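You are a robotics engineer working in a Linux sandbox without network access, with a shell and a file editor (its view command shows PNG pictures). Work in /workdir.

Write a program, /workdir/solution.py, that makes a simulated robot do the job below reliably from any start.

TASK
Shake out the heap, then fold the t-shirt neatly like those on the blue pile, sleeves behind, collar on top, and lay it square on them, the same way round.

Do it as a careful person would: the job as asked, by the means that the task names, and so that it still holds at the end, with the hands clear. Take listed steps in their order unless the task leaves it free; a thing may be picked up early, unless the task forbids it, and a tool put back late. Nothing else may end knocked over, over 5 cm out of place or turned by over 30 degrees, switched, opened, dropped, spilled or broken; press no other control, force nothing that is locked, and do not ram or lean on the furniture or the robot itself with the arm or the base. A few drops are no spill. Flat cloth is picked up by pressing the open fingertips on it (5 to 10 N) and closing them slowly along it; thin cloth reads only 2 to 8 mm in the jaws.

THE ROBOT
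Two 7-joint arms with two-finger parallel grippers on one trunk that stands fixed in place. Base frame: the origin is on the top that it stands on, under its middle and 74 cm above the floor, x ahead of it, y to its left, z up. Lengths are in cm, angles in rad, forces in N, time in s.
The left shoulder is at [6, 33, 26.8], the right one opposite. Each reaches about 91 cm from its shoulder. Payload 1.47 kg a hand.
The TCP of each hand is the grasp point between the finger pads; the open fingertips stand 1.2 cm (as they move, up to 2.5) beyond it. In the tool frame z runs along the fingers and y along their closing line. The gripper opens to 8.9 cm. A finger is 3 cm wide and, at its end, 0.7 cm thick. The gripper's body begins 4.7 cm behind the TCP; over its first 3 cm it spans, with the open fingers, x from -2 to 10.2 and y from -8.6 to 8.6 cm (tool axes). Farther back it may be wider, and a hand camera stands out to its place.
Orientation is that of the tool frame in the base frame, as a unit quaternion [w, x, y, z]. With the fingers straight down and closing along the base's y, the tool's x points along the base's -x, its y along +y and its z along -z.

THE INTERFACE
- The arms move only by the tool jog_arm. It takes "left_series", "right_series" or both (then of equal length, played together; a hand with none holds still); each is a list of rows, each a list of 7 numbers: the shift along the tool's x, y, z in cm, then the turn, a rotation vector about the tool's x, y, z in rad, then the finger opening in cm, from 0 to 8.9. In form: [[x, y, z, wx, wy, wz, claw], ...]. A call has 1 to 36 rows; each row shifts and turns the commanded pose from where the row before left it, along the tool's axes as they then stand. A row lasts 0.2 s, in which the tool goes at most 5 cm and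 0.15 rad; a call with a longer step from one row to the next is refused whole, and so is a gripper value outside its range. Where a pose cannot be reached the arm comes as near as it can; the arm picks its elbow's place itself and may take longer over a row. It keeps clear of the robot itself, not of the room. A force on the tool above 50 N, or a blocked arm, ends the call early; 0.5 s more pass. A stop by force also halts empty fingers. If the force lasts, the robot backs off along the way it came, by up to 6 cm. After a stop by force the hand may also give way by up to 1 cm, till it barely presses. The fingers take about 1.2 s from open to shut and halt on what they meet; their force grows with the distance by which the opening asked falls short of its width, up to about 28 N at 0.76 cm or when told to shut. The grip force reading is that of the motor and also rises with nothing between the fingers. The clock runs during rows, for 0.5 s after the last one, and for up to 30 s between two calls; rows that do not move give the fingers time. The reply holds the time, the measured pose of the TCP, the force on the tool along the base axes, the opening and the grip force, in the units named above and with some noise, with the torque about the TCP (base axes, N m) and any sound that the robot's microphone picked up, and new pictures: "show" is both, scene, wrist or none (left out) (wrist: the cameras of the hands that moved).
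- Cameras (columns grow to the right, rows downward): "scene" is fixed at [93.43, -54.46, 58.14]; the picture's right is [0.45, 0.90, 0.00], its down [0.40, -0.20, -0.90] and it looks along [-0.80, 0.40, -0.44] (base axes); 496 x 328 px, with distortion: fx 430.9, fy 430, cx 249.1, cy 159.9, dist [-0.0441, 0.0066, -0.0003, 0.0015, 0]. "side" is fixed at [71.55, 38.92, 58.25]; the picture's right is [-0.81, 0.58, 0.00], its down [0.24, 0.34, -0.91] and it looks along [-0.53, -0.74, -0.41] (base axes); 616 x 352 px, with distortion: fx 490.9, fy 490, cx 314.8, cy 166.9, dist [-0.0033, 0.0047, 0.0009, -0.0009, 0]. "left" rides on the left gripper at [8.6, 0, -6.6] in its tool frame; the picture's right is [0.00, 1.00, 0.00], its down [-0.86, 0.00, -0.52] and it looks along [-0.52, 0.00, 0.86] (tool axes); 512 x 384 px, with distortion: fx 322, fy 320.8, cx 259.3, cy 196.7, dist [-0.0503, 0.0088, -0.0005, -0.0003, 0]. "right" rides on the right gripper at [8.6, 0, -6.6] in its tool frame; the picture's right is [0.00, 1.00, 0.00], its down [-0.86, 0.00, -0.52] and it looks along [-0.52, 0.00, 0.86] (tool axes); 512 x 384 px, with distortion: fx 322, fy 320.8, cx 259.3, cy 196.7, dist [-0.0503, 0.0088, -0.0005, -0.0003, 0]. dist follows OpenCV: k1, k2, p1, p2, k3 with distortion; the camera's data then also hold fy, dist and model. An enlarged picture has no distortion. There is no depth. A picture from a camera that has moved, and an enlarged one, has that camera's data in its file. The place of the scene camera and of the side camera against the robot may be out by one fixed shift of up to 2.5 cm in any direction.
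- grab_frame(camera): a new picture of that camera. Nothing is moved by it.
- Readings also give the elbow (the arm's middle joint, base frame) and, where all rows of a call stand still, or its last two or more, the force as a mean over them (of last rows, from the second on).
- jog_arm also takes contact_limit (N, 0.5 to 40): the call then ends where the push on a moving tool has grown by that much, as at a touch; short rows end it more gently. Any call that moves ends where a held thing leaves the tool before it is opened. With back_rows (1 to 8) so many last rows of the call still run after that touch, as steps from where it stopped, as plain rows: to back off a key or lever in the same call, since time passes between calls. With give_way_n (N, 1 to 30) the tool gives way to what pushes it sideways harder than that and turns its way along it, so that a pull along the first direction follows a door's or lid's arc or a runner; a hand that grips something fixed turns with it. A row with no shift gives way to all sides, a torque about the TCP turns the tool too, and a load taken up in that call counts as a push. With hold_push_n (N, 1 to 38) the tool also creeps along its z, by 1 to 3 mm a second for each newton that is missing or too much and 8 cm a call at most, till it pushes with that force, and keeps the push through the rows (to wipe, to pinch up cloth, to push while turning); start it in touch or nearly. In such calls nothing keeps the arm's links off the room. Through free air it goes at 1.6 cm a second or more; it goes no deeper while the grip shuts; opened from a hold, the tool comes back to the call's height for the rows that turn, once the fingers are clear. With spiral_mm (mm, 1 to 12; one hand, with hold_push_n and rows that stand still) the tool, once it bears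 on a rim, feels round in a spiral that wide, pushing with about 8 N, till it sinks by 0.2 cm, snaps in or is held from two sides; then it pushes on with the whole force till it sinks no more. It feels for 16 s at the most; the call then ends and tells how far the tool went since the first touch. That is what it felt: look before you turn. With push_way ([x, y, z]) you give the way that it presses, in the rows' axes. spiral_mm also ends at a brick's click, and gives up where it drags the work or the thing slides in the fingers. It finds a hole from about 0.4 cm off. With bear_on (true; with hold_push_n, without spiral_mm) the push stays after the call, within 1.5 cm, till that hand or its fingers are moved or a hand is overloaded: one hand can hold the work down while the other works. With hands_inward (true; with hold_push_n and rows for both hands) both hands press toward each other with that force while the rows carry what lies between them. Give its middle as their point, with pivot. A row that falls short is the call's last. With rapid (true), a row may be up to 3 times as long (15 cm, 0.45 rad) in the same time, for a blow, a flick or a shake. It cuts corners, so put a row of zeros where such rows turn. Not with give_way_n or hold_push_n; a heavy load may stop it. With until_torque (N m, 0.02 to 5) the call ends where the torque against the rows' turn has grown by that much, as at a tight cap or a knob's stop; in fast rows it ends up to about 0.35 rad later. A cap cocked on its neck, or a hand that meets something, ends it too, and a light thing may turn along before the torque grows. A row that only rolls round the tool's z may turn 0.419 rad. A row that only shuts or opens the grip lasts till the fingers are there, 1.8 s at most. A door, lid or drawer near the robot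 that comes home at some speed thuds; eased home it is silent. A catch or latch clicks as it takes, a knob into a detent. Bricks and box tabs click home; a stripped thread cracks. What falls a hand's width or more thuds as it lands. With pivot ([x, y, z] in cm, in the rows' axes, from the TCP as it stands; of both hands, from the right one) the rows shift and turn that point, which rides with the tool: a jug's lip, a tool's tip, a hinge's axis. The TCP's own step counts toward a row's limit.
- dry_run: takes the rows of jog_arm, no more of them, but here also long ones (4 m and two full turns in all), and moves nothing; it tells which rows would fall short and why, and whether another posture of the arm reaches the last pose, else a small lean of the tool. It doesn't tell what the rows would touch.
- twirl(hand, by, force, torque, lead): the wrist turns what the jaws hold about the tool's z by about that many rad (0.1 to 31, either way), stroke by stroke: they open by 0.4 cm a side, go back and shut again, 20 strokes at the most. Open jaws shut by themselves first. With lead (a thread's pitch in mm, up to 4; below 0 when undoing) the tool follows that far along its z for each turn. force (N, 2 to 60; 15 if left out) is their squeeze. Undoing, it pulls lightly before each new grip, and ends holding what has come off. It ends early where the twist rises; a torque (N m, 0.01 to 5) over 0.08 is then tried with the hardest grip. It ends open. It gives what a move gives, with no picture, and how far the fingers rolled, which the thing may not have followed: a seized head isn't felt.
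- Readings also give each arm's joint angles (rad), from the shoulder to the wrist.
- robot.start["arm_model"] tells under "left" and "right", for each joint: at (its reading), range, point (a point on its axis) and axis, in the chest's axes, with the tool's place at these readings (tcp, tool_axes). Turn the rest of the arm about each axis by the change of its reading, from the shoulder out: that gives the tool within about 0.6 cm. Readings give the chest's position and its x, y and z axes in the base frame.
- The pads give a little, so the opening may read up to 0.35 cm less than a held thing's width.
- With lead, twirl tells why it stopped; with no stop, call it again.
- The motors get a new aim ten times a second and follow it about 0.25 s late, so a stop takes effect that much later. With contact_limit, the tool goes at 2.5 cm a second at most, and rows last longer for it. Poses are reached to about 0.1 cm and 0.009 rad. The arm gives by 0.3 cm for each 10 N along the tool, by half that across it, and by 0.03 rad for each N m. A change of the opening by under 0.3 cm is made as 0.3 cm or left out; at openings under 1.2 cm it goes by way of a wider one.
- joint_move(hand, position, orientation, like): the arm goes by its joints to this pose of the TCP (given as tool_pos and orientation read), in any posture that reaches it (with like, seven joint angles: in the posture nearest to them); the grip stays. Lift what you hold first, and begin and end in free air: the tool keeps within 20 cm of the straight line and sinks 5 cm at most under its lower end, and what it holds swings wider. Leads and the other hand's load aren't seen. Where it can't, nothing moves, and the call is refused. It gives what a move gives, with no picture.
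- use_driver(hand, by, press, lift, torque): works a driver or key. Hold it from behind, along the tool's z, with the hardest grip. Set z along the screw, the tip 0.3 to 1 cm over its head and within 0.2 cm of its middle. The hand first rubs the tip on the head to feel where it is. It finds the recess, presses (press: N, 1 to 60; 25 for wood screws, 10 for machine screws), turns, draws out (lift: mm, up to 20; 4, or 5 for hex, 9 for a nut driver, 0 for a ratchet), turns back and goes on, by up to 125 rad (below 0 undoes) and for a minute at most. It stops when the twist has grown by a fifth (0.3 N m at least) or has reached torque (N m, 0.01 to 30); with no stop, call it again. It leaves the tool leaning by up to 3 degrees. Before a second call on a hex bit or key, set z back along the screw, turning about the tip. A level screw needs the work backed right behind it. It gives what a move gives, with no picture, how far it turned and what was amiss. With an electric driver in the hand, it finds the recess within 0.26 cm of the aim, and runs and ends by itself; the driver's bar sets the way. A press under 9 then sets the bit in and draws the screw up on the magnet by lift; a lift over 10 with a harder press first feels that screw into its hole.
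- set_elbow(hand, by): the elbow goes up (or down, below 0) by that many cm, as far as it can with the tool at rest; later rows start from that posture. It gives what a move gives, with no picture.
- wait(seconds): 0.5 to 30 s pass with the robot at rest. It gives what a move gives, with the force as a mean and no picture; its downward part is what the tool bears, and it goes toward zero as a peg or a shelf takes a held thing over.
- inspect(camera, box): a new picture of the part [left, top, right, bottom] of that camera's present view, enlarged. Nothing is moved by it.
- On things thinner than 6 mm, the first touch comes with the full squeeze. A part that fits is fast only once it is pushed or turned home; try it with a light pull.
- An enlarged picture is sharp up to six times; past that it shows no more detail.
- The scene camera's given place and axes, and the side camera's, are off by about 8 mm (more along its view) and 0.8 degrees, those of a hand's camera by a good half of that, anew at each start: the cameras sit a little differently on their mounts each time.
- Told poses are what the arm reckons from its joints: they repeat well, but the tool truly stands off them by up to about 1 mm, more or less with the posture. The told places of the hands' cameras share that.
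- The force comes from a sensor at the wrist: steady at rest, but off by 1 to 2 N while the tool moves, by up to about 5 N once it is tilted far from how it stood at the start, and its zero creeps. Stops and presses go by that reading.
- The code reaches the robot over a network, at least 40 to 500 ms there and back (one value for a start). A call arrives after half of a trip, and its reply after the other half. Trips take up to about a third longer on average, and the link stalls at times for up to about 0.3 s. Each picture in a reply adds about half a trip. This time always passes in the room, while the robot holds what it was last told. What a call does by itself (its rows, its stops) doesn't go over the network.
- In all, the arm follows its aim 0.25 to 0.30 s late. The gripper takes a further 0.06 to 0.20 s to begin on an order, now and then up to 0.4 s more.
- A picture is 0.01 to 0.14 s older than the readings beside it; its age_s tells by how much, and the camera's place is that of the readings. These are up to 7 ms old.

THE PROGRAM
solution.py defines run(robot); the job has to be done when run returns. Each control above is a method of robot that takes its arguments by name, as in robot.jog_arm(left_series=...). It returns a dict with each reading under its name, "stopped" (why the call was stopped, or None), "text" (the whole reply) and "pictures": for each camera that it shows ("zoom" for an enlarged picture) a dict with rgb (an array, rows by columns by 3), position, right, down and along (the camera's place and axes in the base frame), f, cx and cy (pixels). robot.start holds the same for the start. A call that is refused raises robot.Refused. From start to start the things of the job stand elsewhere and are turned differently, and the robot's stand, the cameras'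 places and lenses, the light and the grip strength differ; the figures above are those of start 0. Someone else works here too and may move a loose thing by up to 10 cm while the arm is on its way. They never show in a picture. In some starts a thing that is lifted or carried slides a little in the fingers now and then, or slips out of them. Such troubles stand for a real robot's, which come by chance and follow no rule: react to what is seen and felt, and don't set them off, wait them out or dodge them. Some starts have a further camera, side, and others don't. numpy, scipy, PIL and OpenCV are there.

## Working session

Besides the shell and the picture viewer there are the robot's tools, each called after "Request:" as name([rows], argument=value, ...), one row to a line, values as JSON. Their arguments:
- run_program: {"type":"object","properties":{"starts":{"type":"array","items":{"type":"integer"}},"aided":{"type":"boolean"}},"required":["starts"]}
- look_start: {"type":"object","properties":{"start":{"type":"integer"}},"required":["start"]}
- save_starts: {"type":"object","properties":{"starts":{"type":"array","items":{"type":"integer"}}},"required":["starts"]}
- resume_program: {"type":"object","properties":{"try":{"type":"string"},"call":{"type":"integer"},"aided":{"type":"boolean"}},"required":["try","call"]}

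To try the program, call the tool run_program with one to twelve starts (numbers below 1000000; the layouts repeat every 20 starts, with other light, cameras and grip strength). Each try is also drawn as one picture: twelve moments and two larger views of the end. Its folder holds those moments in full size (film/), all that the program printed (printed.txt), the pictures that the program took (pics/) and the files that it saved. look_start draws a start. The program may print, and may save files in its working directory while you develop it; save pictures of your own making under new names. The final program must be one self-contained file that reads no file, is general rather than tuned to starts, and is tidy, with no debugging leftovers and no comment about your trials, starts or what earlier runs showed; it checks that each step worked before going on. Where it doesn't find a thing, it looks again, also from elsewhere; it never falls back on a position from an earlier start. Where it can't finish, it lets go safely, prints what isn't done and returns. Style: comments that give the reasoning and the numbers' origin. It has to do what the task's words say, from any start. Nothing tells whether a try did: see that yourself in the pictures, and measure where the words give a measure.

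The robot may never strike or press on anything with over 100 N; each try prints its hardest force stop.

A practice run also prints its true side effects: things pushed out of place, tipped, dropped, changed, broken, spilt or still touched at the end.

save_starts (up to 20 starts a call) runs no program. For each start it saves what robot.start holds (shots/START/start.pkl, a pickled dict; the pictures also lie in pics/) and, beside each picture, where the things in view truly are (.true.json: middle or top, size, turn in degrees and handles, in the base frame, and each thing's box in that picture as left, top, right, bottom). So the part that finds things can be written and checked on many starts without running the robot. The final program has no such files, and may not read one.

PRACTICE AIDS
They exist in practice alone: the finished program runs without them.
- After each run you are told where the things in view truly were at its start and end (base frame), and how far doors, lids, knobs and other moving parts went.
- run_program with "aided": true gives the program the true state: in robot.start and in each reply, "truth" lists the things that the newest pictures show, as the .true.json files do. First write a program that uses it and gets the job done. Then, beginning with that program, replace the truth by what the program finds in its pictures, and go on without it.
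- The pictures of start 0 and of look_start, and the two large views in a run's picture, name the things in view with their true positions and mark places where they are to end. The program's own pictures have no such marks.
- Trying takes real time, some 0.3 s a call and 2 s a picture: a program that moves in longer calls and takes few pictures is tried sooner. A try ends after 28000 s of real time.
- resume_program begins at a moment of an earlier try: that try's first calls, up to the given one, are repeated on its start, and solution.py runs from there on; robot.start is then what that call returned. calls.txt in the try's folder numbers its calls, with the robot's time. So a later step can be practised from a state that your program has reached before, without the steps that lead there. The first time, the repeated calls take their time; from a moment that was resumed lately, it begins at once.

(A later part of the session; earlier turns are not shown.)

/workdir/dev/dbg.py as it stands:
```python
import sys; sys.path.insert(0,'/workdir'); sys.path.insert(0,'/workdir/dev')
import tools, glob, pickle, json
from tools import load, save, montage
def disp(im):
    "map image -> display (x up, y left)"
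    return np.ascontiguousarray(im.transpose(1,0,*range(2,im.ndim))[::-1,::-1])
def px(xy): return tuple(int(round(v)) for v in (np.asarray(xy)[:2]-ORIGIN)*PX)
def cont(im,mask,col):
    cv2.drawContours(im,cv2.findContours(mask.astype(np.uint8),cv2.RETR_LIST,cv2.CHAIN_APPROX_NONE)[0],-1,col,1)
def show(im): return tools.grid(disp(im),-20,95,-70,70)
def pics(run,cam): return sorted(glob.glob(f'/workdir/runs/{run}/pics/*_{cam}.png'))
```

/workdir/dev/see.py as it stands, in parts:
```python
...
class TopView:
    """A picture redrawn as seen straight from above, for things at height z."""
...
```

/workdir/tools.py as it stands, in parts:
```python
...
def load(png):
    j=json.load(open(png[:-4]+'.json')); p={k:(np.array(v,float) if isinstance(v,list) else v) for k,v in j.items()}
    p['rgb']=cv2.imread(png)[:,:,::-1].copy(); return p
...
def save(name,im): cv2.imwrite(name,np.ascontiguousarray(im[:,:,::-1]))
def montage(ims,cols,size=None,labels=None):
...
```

Request:
run_program(starts=[0,9,1,2,5,12], aided=true)

```text
start 0: the program ran to its end; ended at 128 s after 45 calls; force stops 0; side effects: none; picture: runs/005_start0/film.png
truly, at the start (base frame, cm): blue t-shirt middle [33.0, -25.4, 4.4], its own corners (two of the hem, then the upper outer ends) [[40.4, -31.2, 0.5], [30.9, -26.1, 0.2], [47.7, -21.5, 1.2], [33.9, -34.5, 0.1]], the middle of its top edge [27.1, -15.4, 0.4], 12% lying open; folded blue t-shirt middle [56.6, 3.1, 2.9], turned 46.0 degrees; folded blue t-shirt middle [55.0, 3.9, 0.9], turned 44.0 degrees
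truly, at the end (base frame, cm): blue t-shirt middle [34.2, -36.6, 2.2], its own corners (two of the hem, then the upper outer ends) [[26.0, -34.1, 0.1], [26.9, -28.3, 0.1], [50.7, -33.2, -15.8], [29.2, -39.7, 0.1]], the middle of its top edge [31.5, -34.3, 7.5], 15% lying open

start 9: the program crashed; ended at 27 s after 13 calls; force stops 0; side effects: cook tee is still touched; picture: runs/005_start9/film.png
truly, at the start (base frame, cm): blue t-shirt middle [34.1, -31.6, 4.4], its own corners (two of the hem, then the upper outer ends) [[42.2, -36.5, 0.5], [32.1, -32.5, 0.2], [48.2, -26.1, 1.2], [36.0, -40.5, 0.1]], the middle of its top edge [27.1, -22.3, 0.4], 12% lying open; folded blue t-shirt middle [55.9, -2.3, 2.9], turned 47.0 degrees; folded blue t-shirt middle [54.3, -1.6, 0.9], turned 45.0 degrees
truly, at the end (base frame, cm): blue t-shirt middle [40.1, -12.7, 55.6], its own corners (two of the hem, then the upper outer ends) [[33.6, -12.0, 19.1], [45.2, -13.3, 41.1], [40.6, -13.5, 97.3], [46.2, -14.4, 30.1]], the middle of its top edge [36.3, -19.8, 64.5], 7% lying open
Traceback (most recent call last):
  File "solution.py", line 422, in run
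    b.go({"right": b.at("right", lift3(P, hang + 2))}, {"right": b.at("right", lift3(P + 34 * way, hang - 28)), "v": 3.5}); b.log("tip laid")
    ~~~~^^^^^^^^^^^^^^^^^^^^^^^^^^^^^^^^^^^^^^^^^^^^^^^^^^^^^^^^^^^^^^^^^^^^^^^^^^^^^^^^^^^^^^^^^^^^^^^^^^^^^^^^^^^^^^^^^^
  File "solution.py", line 144, in go
    return self.play(self.path(legs, speed, spin), **kw)
           ~~~~~~~~~^^^^^^^^^^^^^^^^^^^^^^^^^^^^^^^^^^^^
  File "solution.py", line 116, in play
    reply = self.note(self.robot.jog_arm(**series, **kw))
                      ~~~~~~~~~~~~~~~~~~^^^^^^^^^^^^^^^^
Refused: 157.6504 is not a number from -150 to 150

start 1: the program ran to its end; ended at 155 s after 51 calls; force stops 1, the hardest at 50 N; side effects: cook tee on the floor; picture: runs/005_start1/film.png
truly, at the start (base frame, cm): blue t-shirt middle [46.9, -10.2, 4.4], its own corners (two of the hem, then the upper outer ends) [[56.3, -9.4, 0.5], [45.8, -12.1, 0.2], [55.1, 2.6, 1.2], [53.7, -16.3, 0.1]], the middle of its top edge [35.8, -6.8, 0.4], 12% lying open; folded blue t-shirt middle [42.9, 27.2, 2.9], turned 89.0 degrees; folded blue t-shirt middle [41.2, 27.0, 0.9], turned 86.0 degrees
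truly, at the end (base frame, cm): blue t-shirt middle [76.9, -39.6, -71.0], its own corners (two of the hem, then the upper outer ends) [[85.3, -47.8, -73.8], [51.8, -58.8, -73.7], [83.9, -44.4, -73.9], [76.8, -30.2, -73.8]], the middle of its top edge [80.1, -36.0, -73.9], 20% lying open

start 2: the program ran to its end; ended at 128 s after 50 calls; force stops 0; side effects: none; picture: runs/005_start2/film.png
truly, at the start (base frame, cm): blue t-shirt middle [47.7, -9.5, 4.4], its own corners (two of the hem, then the upper outer ends) [[57.1, -8.4, 0.5], [46.7, -11.5, 0.2], [55.4, 3.5, 1.2], [54.7, -15.4, 0.1]], the middle of its top edge [36.5, -6.6, 0.4], 12% lying open; folded blue t-shirt middle [35.0, 27.3, 2.9], turned 88.0 degrees; folded blue t-shirt middle [33.3, 27.2, 0.9], turned 86.0 degrees
truly, at the end (base frame, cm): blue t-shirt middle [54.0, -6.5, 0.1], its own corners (two of the hem, then the upper outer ends) [[50.3, 10.4, 3.2], [55.4, -30.3, 0.9], [62.6, -28.8, -0.9], [59.9, 13.5, 1.0]], the middle of its top edge [62.4, -1.5, -13.0], 33% lying open

start 5: the program ran to its end; ended at 134 s after 45 calls; force stops 0; side effects: none; picture: runs/005_start5/film.png
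truly, at the start (base frame, cm): blue t-shirt middle [51.7, -10.5, 4.4], its own corners (two of the hem, then the upper outer ends) [[61.1, -9.5, 0.4], [50.6, -12.4, 0.2], [59.5, 2.5, 1.2], [58.6, -16.3, 0.1]], the middle of its top edge [40.5, -7.4, 0.4], 12% lying open; folded blue t-shirt middle [36.1, 28.3, 2.9], turned 94.0 degrees; folded blue t-shirt middle [34.6, 27.4, 0.9], turned 91.0 degrees
truly, at the end (base frame, cm): blue t-shirt middle [46.9, -13.0, -1.5], its own corners (two of the hem, then the upper outer ends) [[70.5, 6.8, -18.2], [69.3, -36.9, -17.0], [27.5, -37.9, 1.6], [28.2, 9.6, 0.8]], the middle of its top edge [21.0, -12.4, 0.2], 66% lying open

start 12: the program ran to its end; ended at 114 s after 45 calls; force stops 0; side effects: none; picture: runs/005_start12/film.png
truly, at the start (base frame, cm): blue t-shirt middle [46.7, -12.5, 4.4], its own corners (two of the hem, then the upper outer ends) [[56.1, -12.7, 0.5], [45.4, -14.3, 0.2], [56.0, -0.6, 1.2], [52.9, -19.2, 0.1]], the middle of its top edge [36.0, -8.2, 0.4], 12% lying open; folded blue t-shirt middle [45.0, 27.0, 2.9], turned 87.0 degrees; folded blue t-shirt middle [43.4, 27.1, 0.9], turned 84.0 degrees
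truly, at the end (base frame, cm): blue t-shirt middle [54.3, -9.8, 1.0], its own corners (two of the hem, then the upper outer ends) [[55.2, 13.5, 1.1], [54.9, -32.3, 2.3], [60.9, -35.8, 0.1], [63.4, 13.1, 1.8]], the middle of its top edge [59.3, -9.0, 0.2], 44% lying open
```

```bash
cd /workdir; cut -c1-330 runs/005_start1/log.txt
```

```text
[t 15.3 w 12] bare 4.5 | l [21.9, 4.7, 3.8] o4.52 f[-0.1, 0.1, 0.1] r [38.3, -21.4, 59.9] o8.89 f[0.3, -0.3, -0.5] 
[t 18.4 w 14] bare 0 | l [22.0, 5.1, 3.8] o0.00 f[-0.1, 0.2, 0.3] r [38.3, -21.4, 59.9] o8.89 f[0.4, -0.2, -0.5] 
[t 25.0 w 23] look right {'own_corners': [[56.3, -9.4, 0.5], [45.8, -12.1, 0.2], [55.1, 2.6, 1.2], [53.7, -16.3, 0.1]], 'neck': [35.8, -6.8, 0.4], 'lies_open': 0.12} | l [35.5, 38.2, 51.7] o8.89 f[-0.6, 3.5, 3.8] r [51.0, 1.8, 21.8] o8.89 f[0.0, -0.3, -0.6] 
[t 29.0 w 32] over | l [35.5, 38.2, 51.7] o8.89 f[-0.6, 3.2, 3.8] r [53.4, 3.4, 3.0] o4.55 f[-0.2, 0.1, 0.4] 
[t 33.0 w 73] pinched | l [35.5, 38.2, 51.7] o8.89 f[-0.6, 3.3, 3.9] r [53.6, 3.5, 2.7] o0.52 f[0.2, -0.1, 5.1] 
[t 38.4 w 131] lifted | l [35.5, 38.2, 51.7] o8.89 f[-0.6, 3.3, 3.9] r [38.0, -15.1, 89.7] o0.47 f[-0.2, 0.0, -2.4] 
[t 41.5 w 157] shaken | l [35.5, 38.2, 51.7] o8.89 f[-0.5, 3.4, 3.9] r [38.0, -15.1, 89.6] o0.52 f[-0.3, -0.3, -2.3] 
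[t 41.5 w 161] look left {'own_corners': [[32.3, -10.4, 11.7], [37.3, -8.9, 33.6], [39.7, -14.4, 89.5], [41.6, -13.9, 21.9]], 'neck': [39.9, -24.1, 57.0], 'lies_open': 0.07} | l [35.5, 38.2, 51.7] o8.89 f[-0.5, 3.4, 3.9] r [38.0, -15.1, 89.6] o0.52 f[-0.3, -0.3, -2.3] 
[t 41.5 w 161] hang 80.4 | l [35.5, 38.2, 51.7] o8.89 f[-0.5, 3.4, 3.9] r [38.0, -15.1, 89.6] o0.52 f[-0.3, -0.3, -2.3] 
[t 46.8 w 204] tip laid | l [35.5, 38.2, 51.7] o8.89 f[-0.4, 3.5, 3.9] r [38.3, -33.1, 52.4] o0.47 f[-0.2, 0.1, -0.6] 
[t 50.4 w 231] look left {'own_corners': [[22.6, -5.3, 1.1], [26.9, -20.9, 3.7], [38.4, -33.1, 50.6], [35.1, -18.4, 0.1]], 'neck': [37.2, -39.4, 19.3], 'lies_open': 0.14} | l [29.0, -1.6, 29.9] o8.89 f[-0.5, 2.0, 1.2] r [38.3, -33.1, 52.4] o0.47 f[0.1, -0.1, -0.8] 
[t 50.4 w 231] tip [22.75 -6.  ] [-0.38048709  0.92478623] | l [29.0, -1.6, 29.9] o8.89 f[-0.5, 2.0, 1.2] r [38.3, -33.1, 52.4] o0.47 f[0.1, -0.1, -0.8] 
[t 54.2 w 252] over | l [23.3, -7.4, 3.0] o4.55 f[0.1, 0.2, 0.6] r [38.3, -33.1, 52.4] o0.47 f[0.1, -0.1, -0.7] 
[t 58.5 w 286] pinched | l [23.4, -7.5, 2.8] o0.68 f[-0.7, 1.1, 7.4] r [38.3, -33.1, 52.4] o0.47 f[-0.1, -0.2, -0.7] 
[t 63.1 w 326] diag | l [31.7, 29.2, 57.9] o0.65 f[-0.2, -2.5, -0.4] r [32.1, -45.1, 58.0] o0.47 f[0.2, 2.8, -0.4] 
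[t 65.4 w 346] stretched 78.4 | l [31.8, 31.4, 57.9] o0.65 f[-0.1, -5.0, -0.3] r [32.1, -47.1, 58.1] o0.47 f[0.0, 5.0, -0.9] stopped in row 7 (right hand): the force on the tool changed by as much as was asked; the commanded pose now lies on the row's line, as far along as t
[t 68.0 w 371] shaken | l [31.6, 31.3, 58.0] o0.65 f[0.0, -4.8, -0.2] r [32.1, -47.1, 58.1] o0.47 f[0.2, 5.2, -0.6] 
[t 73.7 w 425] flap laid | l [54.0, 14.8, 16.0] o0.65 f[0.2, 0.1, 0.6] r [53.9, -30.6, 16.0] o0.47 f[0.2, 0.2, 0.1] 
[t 76.1 w 444] released | l [54.0, 14.9, 25.9] o3.95 f[0.0, 0.1, 0.0] r [53.9, -30.5, 16.0] o0.47 f[-0.3, 0.0, 0.1] 
[t 78.7 w 468] look left {'own_corners': [[53.6, 17.9, 4.5], [43.1, -2.4, 1.2], [54.0, -30.6, 14.2], [38.9, 5.7, 0.1]], 'neck': [45.7, -29.2, 0.2], 'lies_open': 0.28} | l [27.7, 3.1, 37.9] o8.89 f[-0.5, 1.9, 1.3] r [53.9, -30.5, 16.0] o0.47 f[0.0, 0.0, -0.4] 
[t 82.8 w 497] over | l [40.0, 4.9, 3.0] o4.52 f[0.1, -0.1, 0.8] r [53.9, -30.5, 16.0] o0.47 f[-0.2, 0.3, -0.3] 
[t 86.6 w 529] pinched | l [40.1, 4.8, 2.7] o0.36 f[-0.2, 0.6, 6.1] r [53.9, -30.6, 16.0] o0.47 f[0.1, 0.2, 0.0] 
[t 90.6 w 577] sleeves | l [34.3, 17.7, 63.8] o0.36 f[0.0, -1.4, -0.1] r [34.1, -44.2, 63.9] o0.47 f[0.3, 1.8, -0.8] 
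[t 92.8 w 594] stretched 65.1 | l [34.3, 19.2, 63.7] o0.36 f[-0.4, -3.4, 0.0] r [34.2, -45.9, 64.0] o0.47 f[0.4, 4.2, -0.6] stopped in row 6 (right hand): the force on the tool changed by as much as was asked; the commanded pose now lies on the row's line, as far along as t
[t 95.4 w 616] shaken | l [34.2, 19.3, 63.9] o0.36 f[-0.7, -3.4, -0.2] r [34.0, -45.8, 63.9] o0.47 f[0.4, 3.9, -0.7] 
[t 101.4 w 665] hem laid | l [55.1, 9.8, 13.9] o0.36 f[0.2, -0.1, 0.2] r [55.1, -35.9, 14.0] o0.44 f[0.0, 0.2, 0.3] 
[t 103.8 w 682] released | l [55.1, 9.8, 23.9] o3.95 f[-0.1, 0.2, 0.1] r [55.2, -35.9, 24.0] o3.95 f[-0.2, -0.3, 0.0] 
[t 106.6 w 685] look left {'own_corners': [[31.4, 13.0, 1.3], [30.3, -32.6, 0.2], [52.8, -42.1, -3.0], [50.8, 12.5, 3.7]], 'neck': [54.2, -16.2, 0.6], 'lies_open': 0.46} | l [32.7, -9.7, 47.7] o8.89 f[-0.6, 1.8, 1.4] r [34.2, -37.4, 49.2] o8.89 f[0.1, 0.0, -0.6] 
[t 111.9 w 695] over | l [32.9, 11.3, 3.1] o4.97 f[1.3, 1.8, 7.0] r [31.4, -31.2, 2.9] o4.47 f[0.3, -0.1, 0.0] 
[t 127.8 w 804] pinched | l [32.8, 11.2, 3.4] o3.25 f[-0.1, -1.8, 6.4] r [31.5, -31.2, 2.7] o0.39 f[-1.7, 0.5, 8.2] 
[t 129.3 w 818] hem held | l [33.7, 10.1, 11.0] o3.25 f[0.0, -0.1, 0.3] r [32.8, -31.6, 10.4] o0.36 f[0.3, 0.5, -0.6] stopped in row 3 (left hand): the held thing left the tool; the commanded pose is now the measured one
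[t 132.9 w 844] stretched 54.0 | l [33.9, 16.2, 11.1] o3.25 f[0.0, -0.4, 0.3] r [32.6, -37.7, 10.3] o0.36 f[0.4, 0.6, -0.5] 
[t 134.4 w 852] shaken | l [40.7, 16.1, 6.4] o3.25 f[0.3, 0.0, 1.2] r [39.3, -37.5, 5.3] o0.36 f[0.1, 0.0, -0.5] stopped in row 3 (left hand): the force on the tool passed its limit at 50 N (the readings are from after the stop); the commanded pose is now the mea
[t 146.3 w 935] laid away | l [76.0, 16.5, 9.1] o3.25 f[-0.1, 0.1, 0.5] r [75.9, -36.5, 9.0] o0.36 f[0.0, -0.1, -1.7] 
[t 149.5 w 957] released | l [76.0, 16.5, 19.0] o3.95 f[-0.2, 0.4, 0.7] r [75.9, -36.5, 19.0] o3.95 f[0.3, 0.2, 0.0] 
[t 153.1 w 960] look left {'own_corners': [[85.3, -47.8, -73.8], [51.8, -58.8, -73.7], [83.9, -44.4, -73.9], [76.8, -30.2, -73.8]], 'neck': [80.1, -36.0, -73.9], 'lies_open': 0.2} | l [42.5, -10.0, 51.9] o8.89 f[-0.4, 1.6, 1.2] r [34.0, -37.5, 48.9] o8.89 f[-0.1, 0.0, -0.4] 
```

```bash
cd /workdir/dev; cat > t2.py <<'EOF'
exec(open('/workdir/dev/base.py').read()); exec(open('/workdir/dev/see.py').read()); exec(open('/workdir/dev/dbg.py').read())
ims=[];lab=[]
for s in [0,1,2,5,12]:
    for f in pics(f'005_start{s}','left')[3:7]:
        v=TopView(load(f),0.5); ims.append(show(v.rgb)[60:400,80:500]); lab.append(f'{s} {f[-12:-4]}')
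save('/workdir/v/o.jpg',montage(ims,4,labels=lab))
EOF
python3 t2.py; grep -h "stretched\|hang" ../runs/005_start*/log.txt | cut -c1-40 | paste - - - -
```

```text
[t 26.6 w 149] hang 81.8 | l [36.8, 30.4	[t 48.4 w 334] stretched 78.3 | l [32.2,	[t 83.1 w 659] stretched 69.7 | l [34.5,	[t 111.0 w 750] stretched 54.0 | l [37.7
[t 41.5 w 161] hang 80.4 | l [35.5, 38.2	[t 65.4 w 346] stretched 78.4 | l [31.8,	[t 92.8 w 594] stretched 65.1 | l [34.3,	[t 132.9 w 844] stretched 54.0 | l [33.9
[t 25.5 w 148] hang 77.4 | l [36.6, 31.2	[t 47.2 w 319] stretched 79.8 | l [32.0,	[t 71.3 w 537] stretched 66.8 | l [34.1,	[t 98.7 w 704] stretched 47.6 | l [38.1,
[t 34.3 w 139] hang 78.5 | l [35.4, 38.2	[t 55.0 w 303] stretched 79.6 | l [32.1,	[t 82.6 w 545] stretched 66.4 | l [34.1,	[t 112.7 w 732] stretched 41.5 | l [38.0
[t 26.5 w 149] hang 79.1 | l [36.6, 31.3	[t 54.1 w 346] stretched 81.0 | l [31.9,	[t 83.5 w 608] stretched 67.8 | l [34.0,	[t 118.4 w 791] stretched 48.7 | l [37.9
[t 25.2 w 140] hang 1139.0 | l [38.2, 21			
```

View /workdir/v/o.jpg

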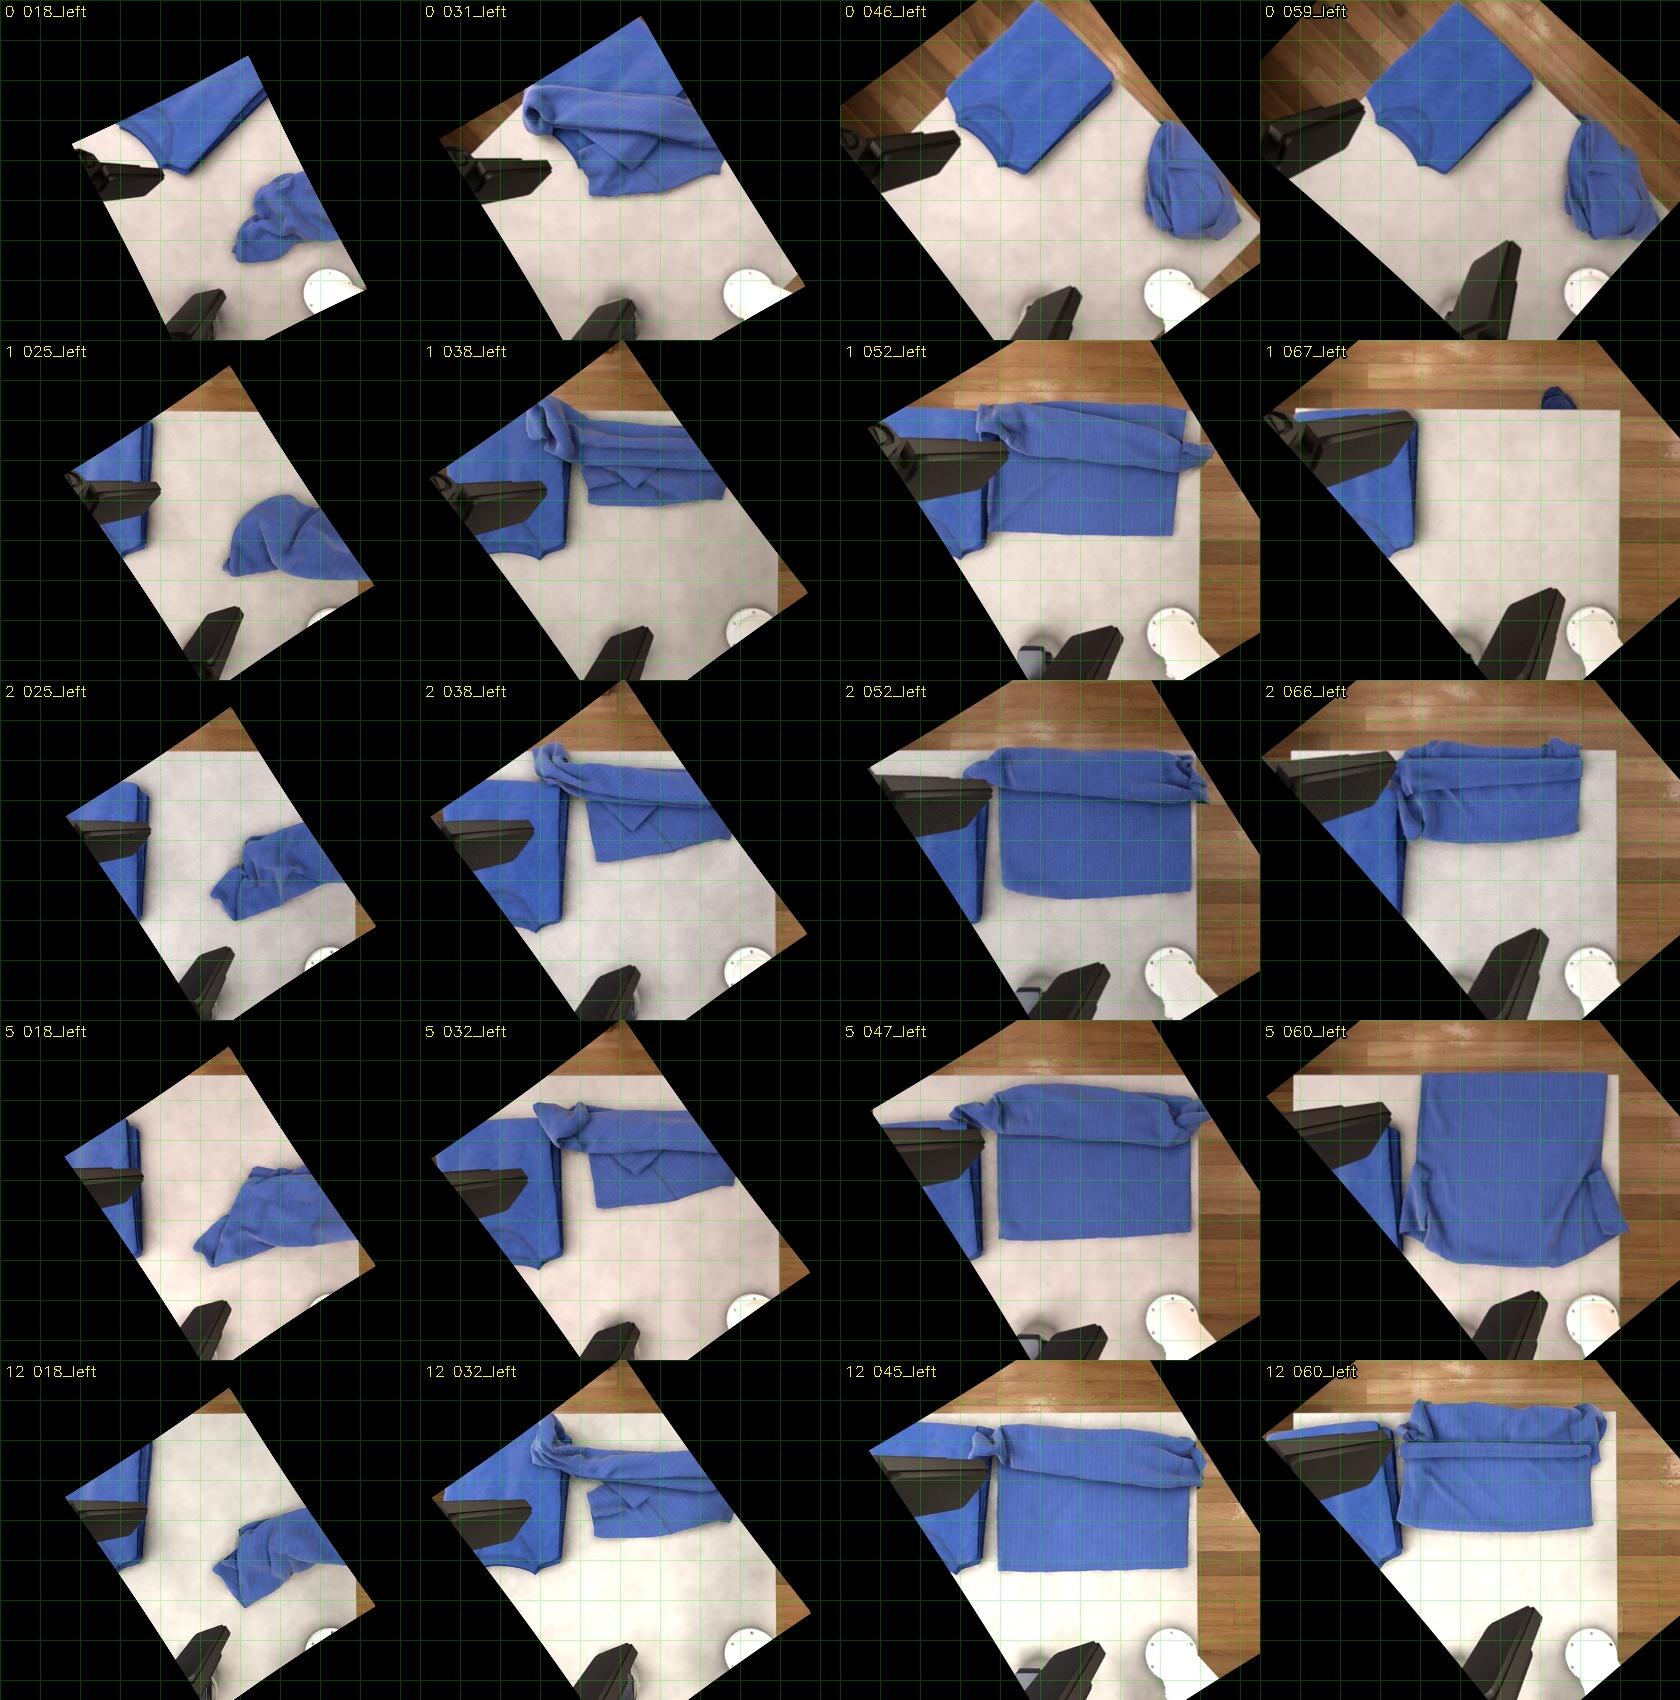

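```bash
cd /workdir/dev; ls ../runs/005_start5/pics | grep png | tr '\n' ' '; cat > t3.py <<'EOF'
exec(open('/workdir/dev/base.py').read()); exec(open('/workdir/dev/see.py').read()); exec(open('/workdir/dev/dbg.py').read())
ims=[load(pics('005_start5','zoom')[-1])['rgb']]+[load(f)['rgb'] for f in pics('005_start5','scene')[1:]]+[load(f)['rgb'] for f in pics('005_start2','scene')[2:]]
print([i.shape for i in ims])
save('/workdir/v/o.jpg',montage(ims,3,size=(560,420)))
EOF
python3 t3.py; for s in 0 2 5 12; do grep -A1 "over" ../runs/005_start$s/log.txt | grep -v "^--" | tail -4 | cut -c1-260; done; grep "look" ../runs/005_start{5,12,2}/log.txt | cut -c1-250 | grep -v "t 1[0-9]\.\|t 2[0-9]\.";  head -3 ../runs/005_start9/log.txt | cut -c150-420
```

```text
000_left.png 000_right.png 000_scene.png 000_side.png 004_left.png 005_right.png 007_right.png 014_left.png 018_left.png 027_scene.png 032_left.png 041_scene.png 047_left.png 055_scene.png 060_left.png 061_zoom.png [(384, 512, 3), (328, 496, 3), (328, 496, 3), (328, 496, 3), (328, 496, 3), (328, 496, 3)]
[t 64.6 w 483] over | l [33.5, 3.4, 3.0] o4.47 f[-1.0, -1.1, 3.6] r [49.9, -30.9, 16.0] o0.45 f[0.4, 0.0, 0.0] 
[t 76.9 w 606] pinched | l [33.5, 3.4, 2.9] o0.28 f[0.4, 0.2, 6.3] r [49.9, -30.9, 16.0] o0.45 f[-0.1, -0.2, 0.0] 
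[t 99.2 w 741] over | l [28.2, -23.8, 18.4] o4.53 f[-1.3, 4.1, 1.6] r [28.9, -34.6, 19.0] o4.40 f[1.4, -3.4, -1.2] stopped in row 11 (left hand): the arm was blocked (hand on the other arm); the commanded pose is now the measured one
[t 102.1 w 743] pinched | l [28.4, -23.8, 17.0] o0.00 f[0.0, -0.1, 0.0] r [29.0, -34.5, 18.1] o0.00 f[-0.2, -0.2, 0.4] 
[t 69.3 w 430] over | l [35.0, 2.4, 3.0] o4.52 f[0.7, 0.9, -0.4] r [54.0, -30.5, 16.1] o0.49 f[-0.1, 0.1, 0.0] 
[t 76.9 w 495] pinched | l [35.1, 2.3, 2.8] o0.41 f[-0.2, 0.9, 6.4] r [54.0, -30.5, 16.1] o0.49 f[0.1, -0.2, 0.1] 
[t 98.4 w 637] over | l [30.5, 3.8, 2.9] o4.52 f[0.2, 0.5, 0.8] r [27.8, -35.9, 2.8] o4.47 f[-0.2, -0.3, 0.2] 
[t 106.2 w 693] pinched | l [30.5, 3.6, 2.9] o0.41 f[0.1, -2.4, 6.1] r [28.0, -35.9, 2.7] o0.49 f[0.7, 2.2, 5.9] 
[t 69.5 w 480] over | l [34.5, 2.2, 3.0] o4.56 f[-0.2, 0.1, -0.4] r [53.8, -30.4, 16.0] o0.35 f[0.2, 0.1, 0.1] 
[t 77.4 w 550] pinched | l [34.6, 2.1, 2.7] o0.43 f[0.7, 0.3, 5.4] r [53.8, -30.4, 16.0] o0.35 f[0.2, 0.3, 0.1] 
[t 102.2 w 692] over | l [27.0, 8.5, 3.0] o4.49 f[0.0, 0.0, -0.5] r [28.9, -35.7, 2.9] o4.49 f[0.1, 0.3, 0.1] 
[t 110.9 w 744] pinched | l [27.1, 8.2, 2.7] o0.27 f[0.1, -0.6, 6.4] r [29.0, -35.8, 2.7] o0.39 f[0.5, 2.1, 5.9] 
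[t 61.7 w 450] over | l [36.6, 2.7, 3.0] o4.48 f[0.1, -0.4, 0.3] r [54.0, -30.6, 16.0] o0.40 f[0.0, -0.1, -0.2] 
[t 65.4 w 483] pinched | l [36.8, 2.6, 2.7] o0.36 f[0.0, -0.6, 5.9] r [54.0, -30.7, 16.0] o0.40 f[0.0, 0.1, -0.2] 
[t 87.3 w 632] over | l [28.3, 8.5, 2.8] o4.52 f[-0.1, -0.2, 0.0] r [28.8, -35.7, 3.0] o4.48 f[0.2, 0.1, 0.1] 
[t 91.3 w 661] pinched | l [28.4, 8.3, 2.7] o0.36 f[-0.4, -0.5, 7.2] r [28.9, -35.7, 2.8] o0.40 f[0.6, 0.3, 5.2] 
../runs/005_start5/log.txt:[t 34.7 w 211] look left {'own_corners': [[22.9, 0.8, 0.2], [39.8, -24.7, 1.4], [39.9, -32.5, 48.9], [40.7, -15.2, 0.1]], 'neck': [33.5, -37.0, 17.0], 'lies_open': 0.18} | l [29.1, -1.4, 30.0] o8.89 f[-0.3, 0.3, -0.1] r [38
../runs/005_start5/log.txt:[t 65.9 w 452] look left {'own_corners': [[58.7, 9.9, 2.2], [42.6, -3.3, 0.6], [55.4, -29.8, 13.8], [33.4, 2.6, 0.2]], 'neck': [45.2, -32.3, 0.2], 'lies_open': 0.3} | l [27.6, 3.1, 37.9] o8.89 f[-0.6, 0.2, -0.3] r [53.8, -3
../runs/005_start5/log.txt:[t 97.6 w 685] look left {'own_corners': [[25.8, 9.9, 0.4], [27.7, -37.4, 0.2], [59.7, -39.9, 0.6], [54.2, 18.7, 5.8]], 'neck': [57.5, -14.0, 0.6], 'lies_open': 0.53} | l [33.0, -9.7, 48.0] o8.89 f[-0.4, 0.4, -0.3] r [34.1,
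../runs/005_start5/log.txt:[t 133.5 w 888] look left {'own_corners': [[70.5, 6.8, -18.2], [69.3, -36.9, -17.0], [27.5, -37.9, 1.6], [28.2, 9.6, 0.8]], 'neck': [21.0, -12.4, 0.2], 'lies_open': 0.66} | l [42.2, -9.7, 51.8] o8.89 f[-0.3, 0.2, -0.2] r [3
../runs/005_start12/log.txt:[t 32.8 w 209] look left {'own_corners': [[26.7, -4.0, 0.2], [33.2, -21.2, 1.7], [38.7, -32.9, 46.9], [37.5, -12.6, 0.1]], 'neck': [35.8, -38.7, 16.6], 'lies_open': 0.14} | l [29.0, -1.6, 29.9] o8.88 f[0.0, 0.0, 0.2] r [38
../runs/005_start12/log.txt:[t 58.6 w 427] look left {'own_corners': [[58.6, 17.1, 4.1], [43.2, -3.2, 1.0], [54.4, -30.6, 13.5], [35.6, 3.2, 0.1]], 'neck': [44.4, -32.2, 0.2], 'lies_open': 0.28} | l [27.7, 3.2, 38.0] o8.88 f[-0.2, 0.0, 0.2] r [54.0, 
../runs/005_start12/log.txt:[t 83.6 w 627] look left {'own_corners': [[26.9, 10.2, 0.2], [27.7, -37.3, 0.2], [50.0, -41.2, -7.0], [52.0, 14.5, 5.5]], 'neck': [55.4, -16.3, 0.7], 'lies_open': 0.51} | l [33.0, -9.6, 47.9] o8.88 f[-0.2, -0.1, 0.3] r [34
../runs/005_start12/log.txt:[t 113.8 w 780] look left {'own_corners': [[55.2, 13.5, 1.1], [54.9, -32.3, 2.3], [60.9, -35.8, 0.1], [63.4, 13.1, 1.8]], 'neck': [59.3, -9.0, 0.2], 'lies_open': 0.44} | l [42.5, -9.9, 51.9] o8.88 f[0.0, -0.2, 0.0] r [34.2
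../runs/005_start2/log.txt:[t 34.3 w 139] look left {'own_corners': [[34.1, -12.9, 12.3], [44.4, -15.9, 34.2], [40.9, -13.6, 89.8], [45.3, -15.3, 22.8]], 'neck': [36.2, -21.2, 57.3], 'lies_open': 0.07} | l [35.4, 38.2, 51.7] o8.87 f[0.2, 2.0, 0.8] r 
../runs/005_start2/log.txt:[t 42.5 w 206] look left {'own_corners': [[25.1, -3.4, 0.4], [36.2, -25.2, 0.2], [38.4, -33.0, 47.6], [38.5, -14.9, 0.1]], 'neck': [34.3, -38.9, 17.3], 'lies_open': 0.15} | l [28.9, -1.7, 30.0] o8.87 f[-0.1, 1.3, 0.5] r [38
../runs/005_start2/log.txt:[t 66.0 w 404] look left {'own_corners': [[64.7, 20.0, -5.6], [42.3, -3.0, 0.7], [54.3, -30.6, 13.3], [33.8, 2.7, 0.1]], 'neck': [45.5, -32.2, 0.2], 'lies_open': 0.3} | l [27.6, 3.2, 37.8] o8.87 f[0.1, 1.4, 0.3] r [54.0, -3
../runs/005_start2/log.txt:[t 94.9 w 631] look left {'own_corners': [[29.3, 5.6, 0.2], [26.5, -37.6, 0.6], [49.7, -42.8, -5.2], [53.7, 18.5, 1.3]], 'neck': [54.9, -16.6, 0.9], 'lies_open': 0.52} | l [32.8, -9.7, 47.8] o8.87 f[0.1, 1.8, 0.5] r [34.3, 
../runs/005_start2/log.txt:[t 127.7 w 828] look left {'own_corners': [[50.3, 10.4, 3.2], [55.4, -30.3, 0.9], [62.6, -28.8, -0.9], [59.9, 13.5, 1.0]], 'neck': [62.4, -1.5, -13.0], 'lies_open': 0.33} | l [42.5, -10.1, 51.8] o8.87 f[0.6, 1.8, 0.5] r [34
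 'lies_open': 0.12} | l [38.2, 21.6, 58.8] o8.88 f[0.0, 0.3, 0.3] r [38.6, -21.4, 57.9] o8.88 f[-0.2, -0.2, -0.2] stopped in row 3 (left hand): the arm was blocked (forearm on something outside); the commanded pose is now the measured one
```

View /workdir/v/o.jpg

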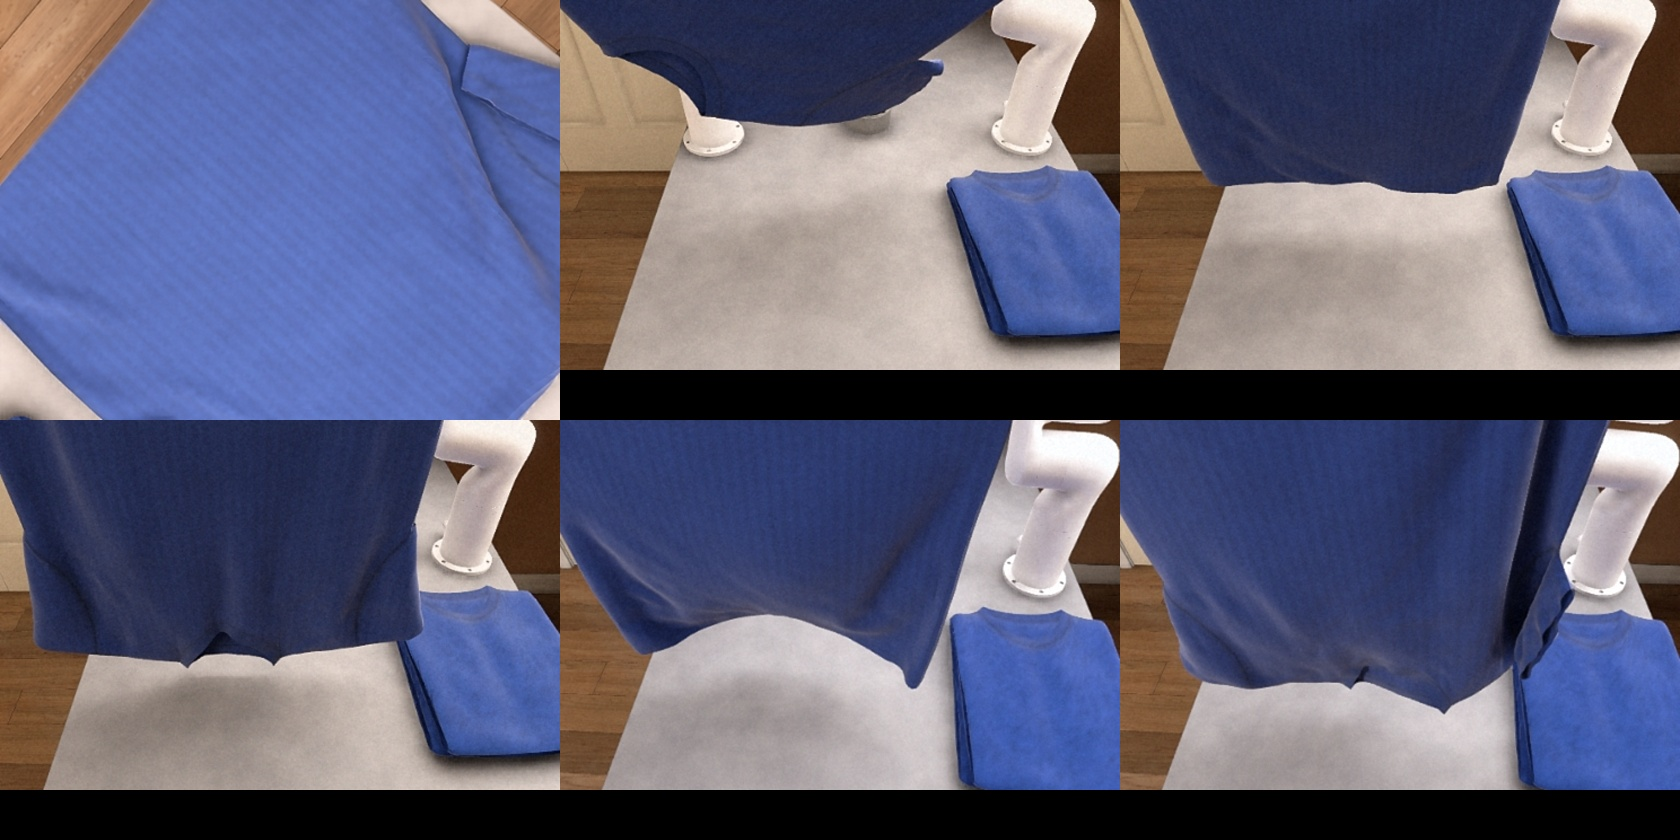

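```bash
cd /workdir/dev; cat ../runs/005_start9/calls.txt | head -8 | tr '\n' ';'; grep -c blocked ../runs/005_start*/log.txt; cut -c1-60,200-460 ../runs/005_start9/log.txt | head -4; ls ../runs/005_start9/film; cat > t3.py <<'EOF'
exec(open('/workdir/dev/base.py').read()); exec(open('/workdir/dev/see.py').read()); exec(open('/workdir/dev/dbg.py').read())
fs=sorted(glob.glob('/workdir/runs/005_start9/film/*'))
ims=[cv2.imread(fs[3])[:,:,::-1], load('/workdir/shots/2/pics/000_side.png')['rgb'], load('/workdir/shots/12/pics/000_side.png')['rgb'],load(pics('005_start9','right')[2])['rgb']]
save('/workdir/v/o.jpg',montage(ims,2,size=(620,400)))
EOF
python3 t3.py
```

```text
1 3.3 s joint_move;2 6.8 s joint_move;3 6.8 s grab_frame;4 7.1 s grab_frame;5 9.5 s jog_arm;6 9.6 s grab_frame;7 13.7 s jog_arm;8 16.7 s jog_arm;../runs/005_start0/log.txt:2
../runs/005_start1/log.txt:0
../runs/005_start12/log.txt:1
../runs/005_start2/log.txt:0
../runs/005_start5/log.txt:1
../runs/005_start9/log.txt:1
[t 9.5 w 10] look right {'own_corners': [[42.2, -36.5, 0.5],[0.0, 0.3, 0.3] r [38.6, -21.4, 57.9] o8.88 f[-0.2, -0.2, -0.2] stopped in row 3 (left hand): the arm was blocked (forearm on something outside); the commanded pose is now the measured one
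[t 13.7 w 17] over | l [38.2, 21.6, 58.8] o8.88 f[-0.1, 0.3,
[t 16.7 w 51] pinched | l [38.2, 21.6, 58.9] o8.88 f[-0.1, 0
[t 22.3 w 111] lifted | l [38.2, 21.6, 58.9] o8.88 f[0.0, 0.
00_0s.png
01_0s.png
02_7s.png
03_7s.png
04_7s.png
05_14s.png
06_14s.png
07_22s.png
08_22s.png
09_22s.png
10_27s.png
11_27s.png
```

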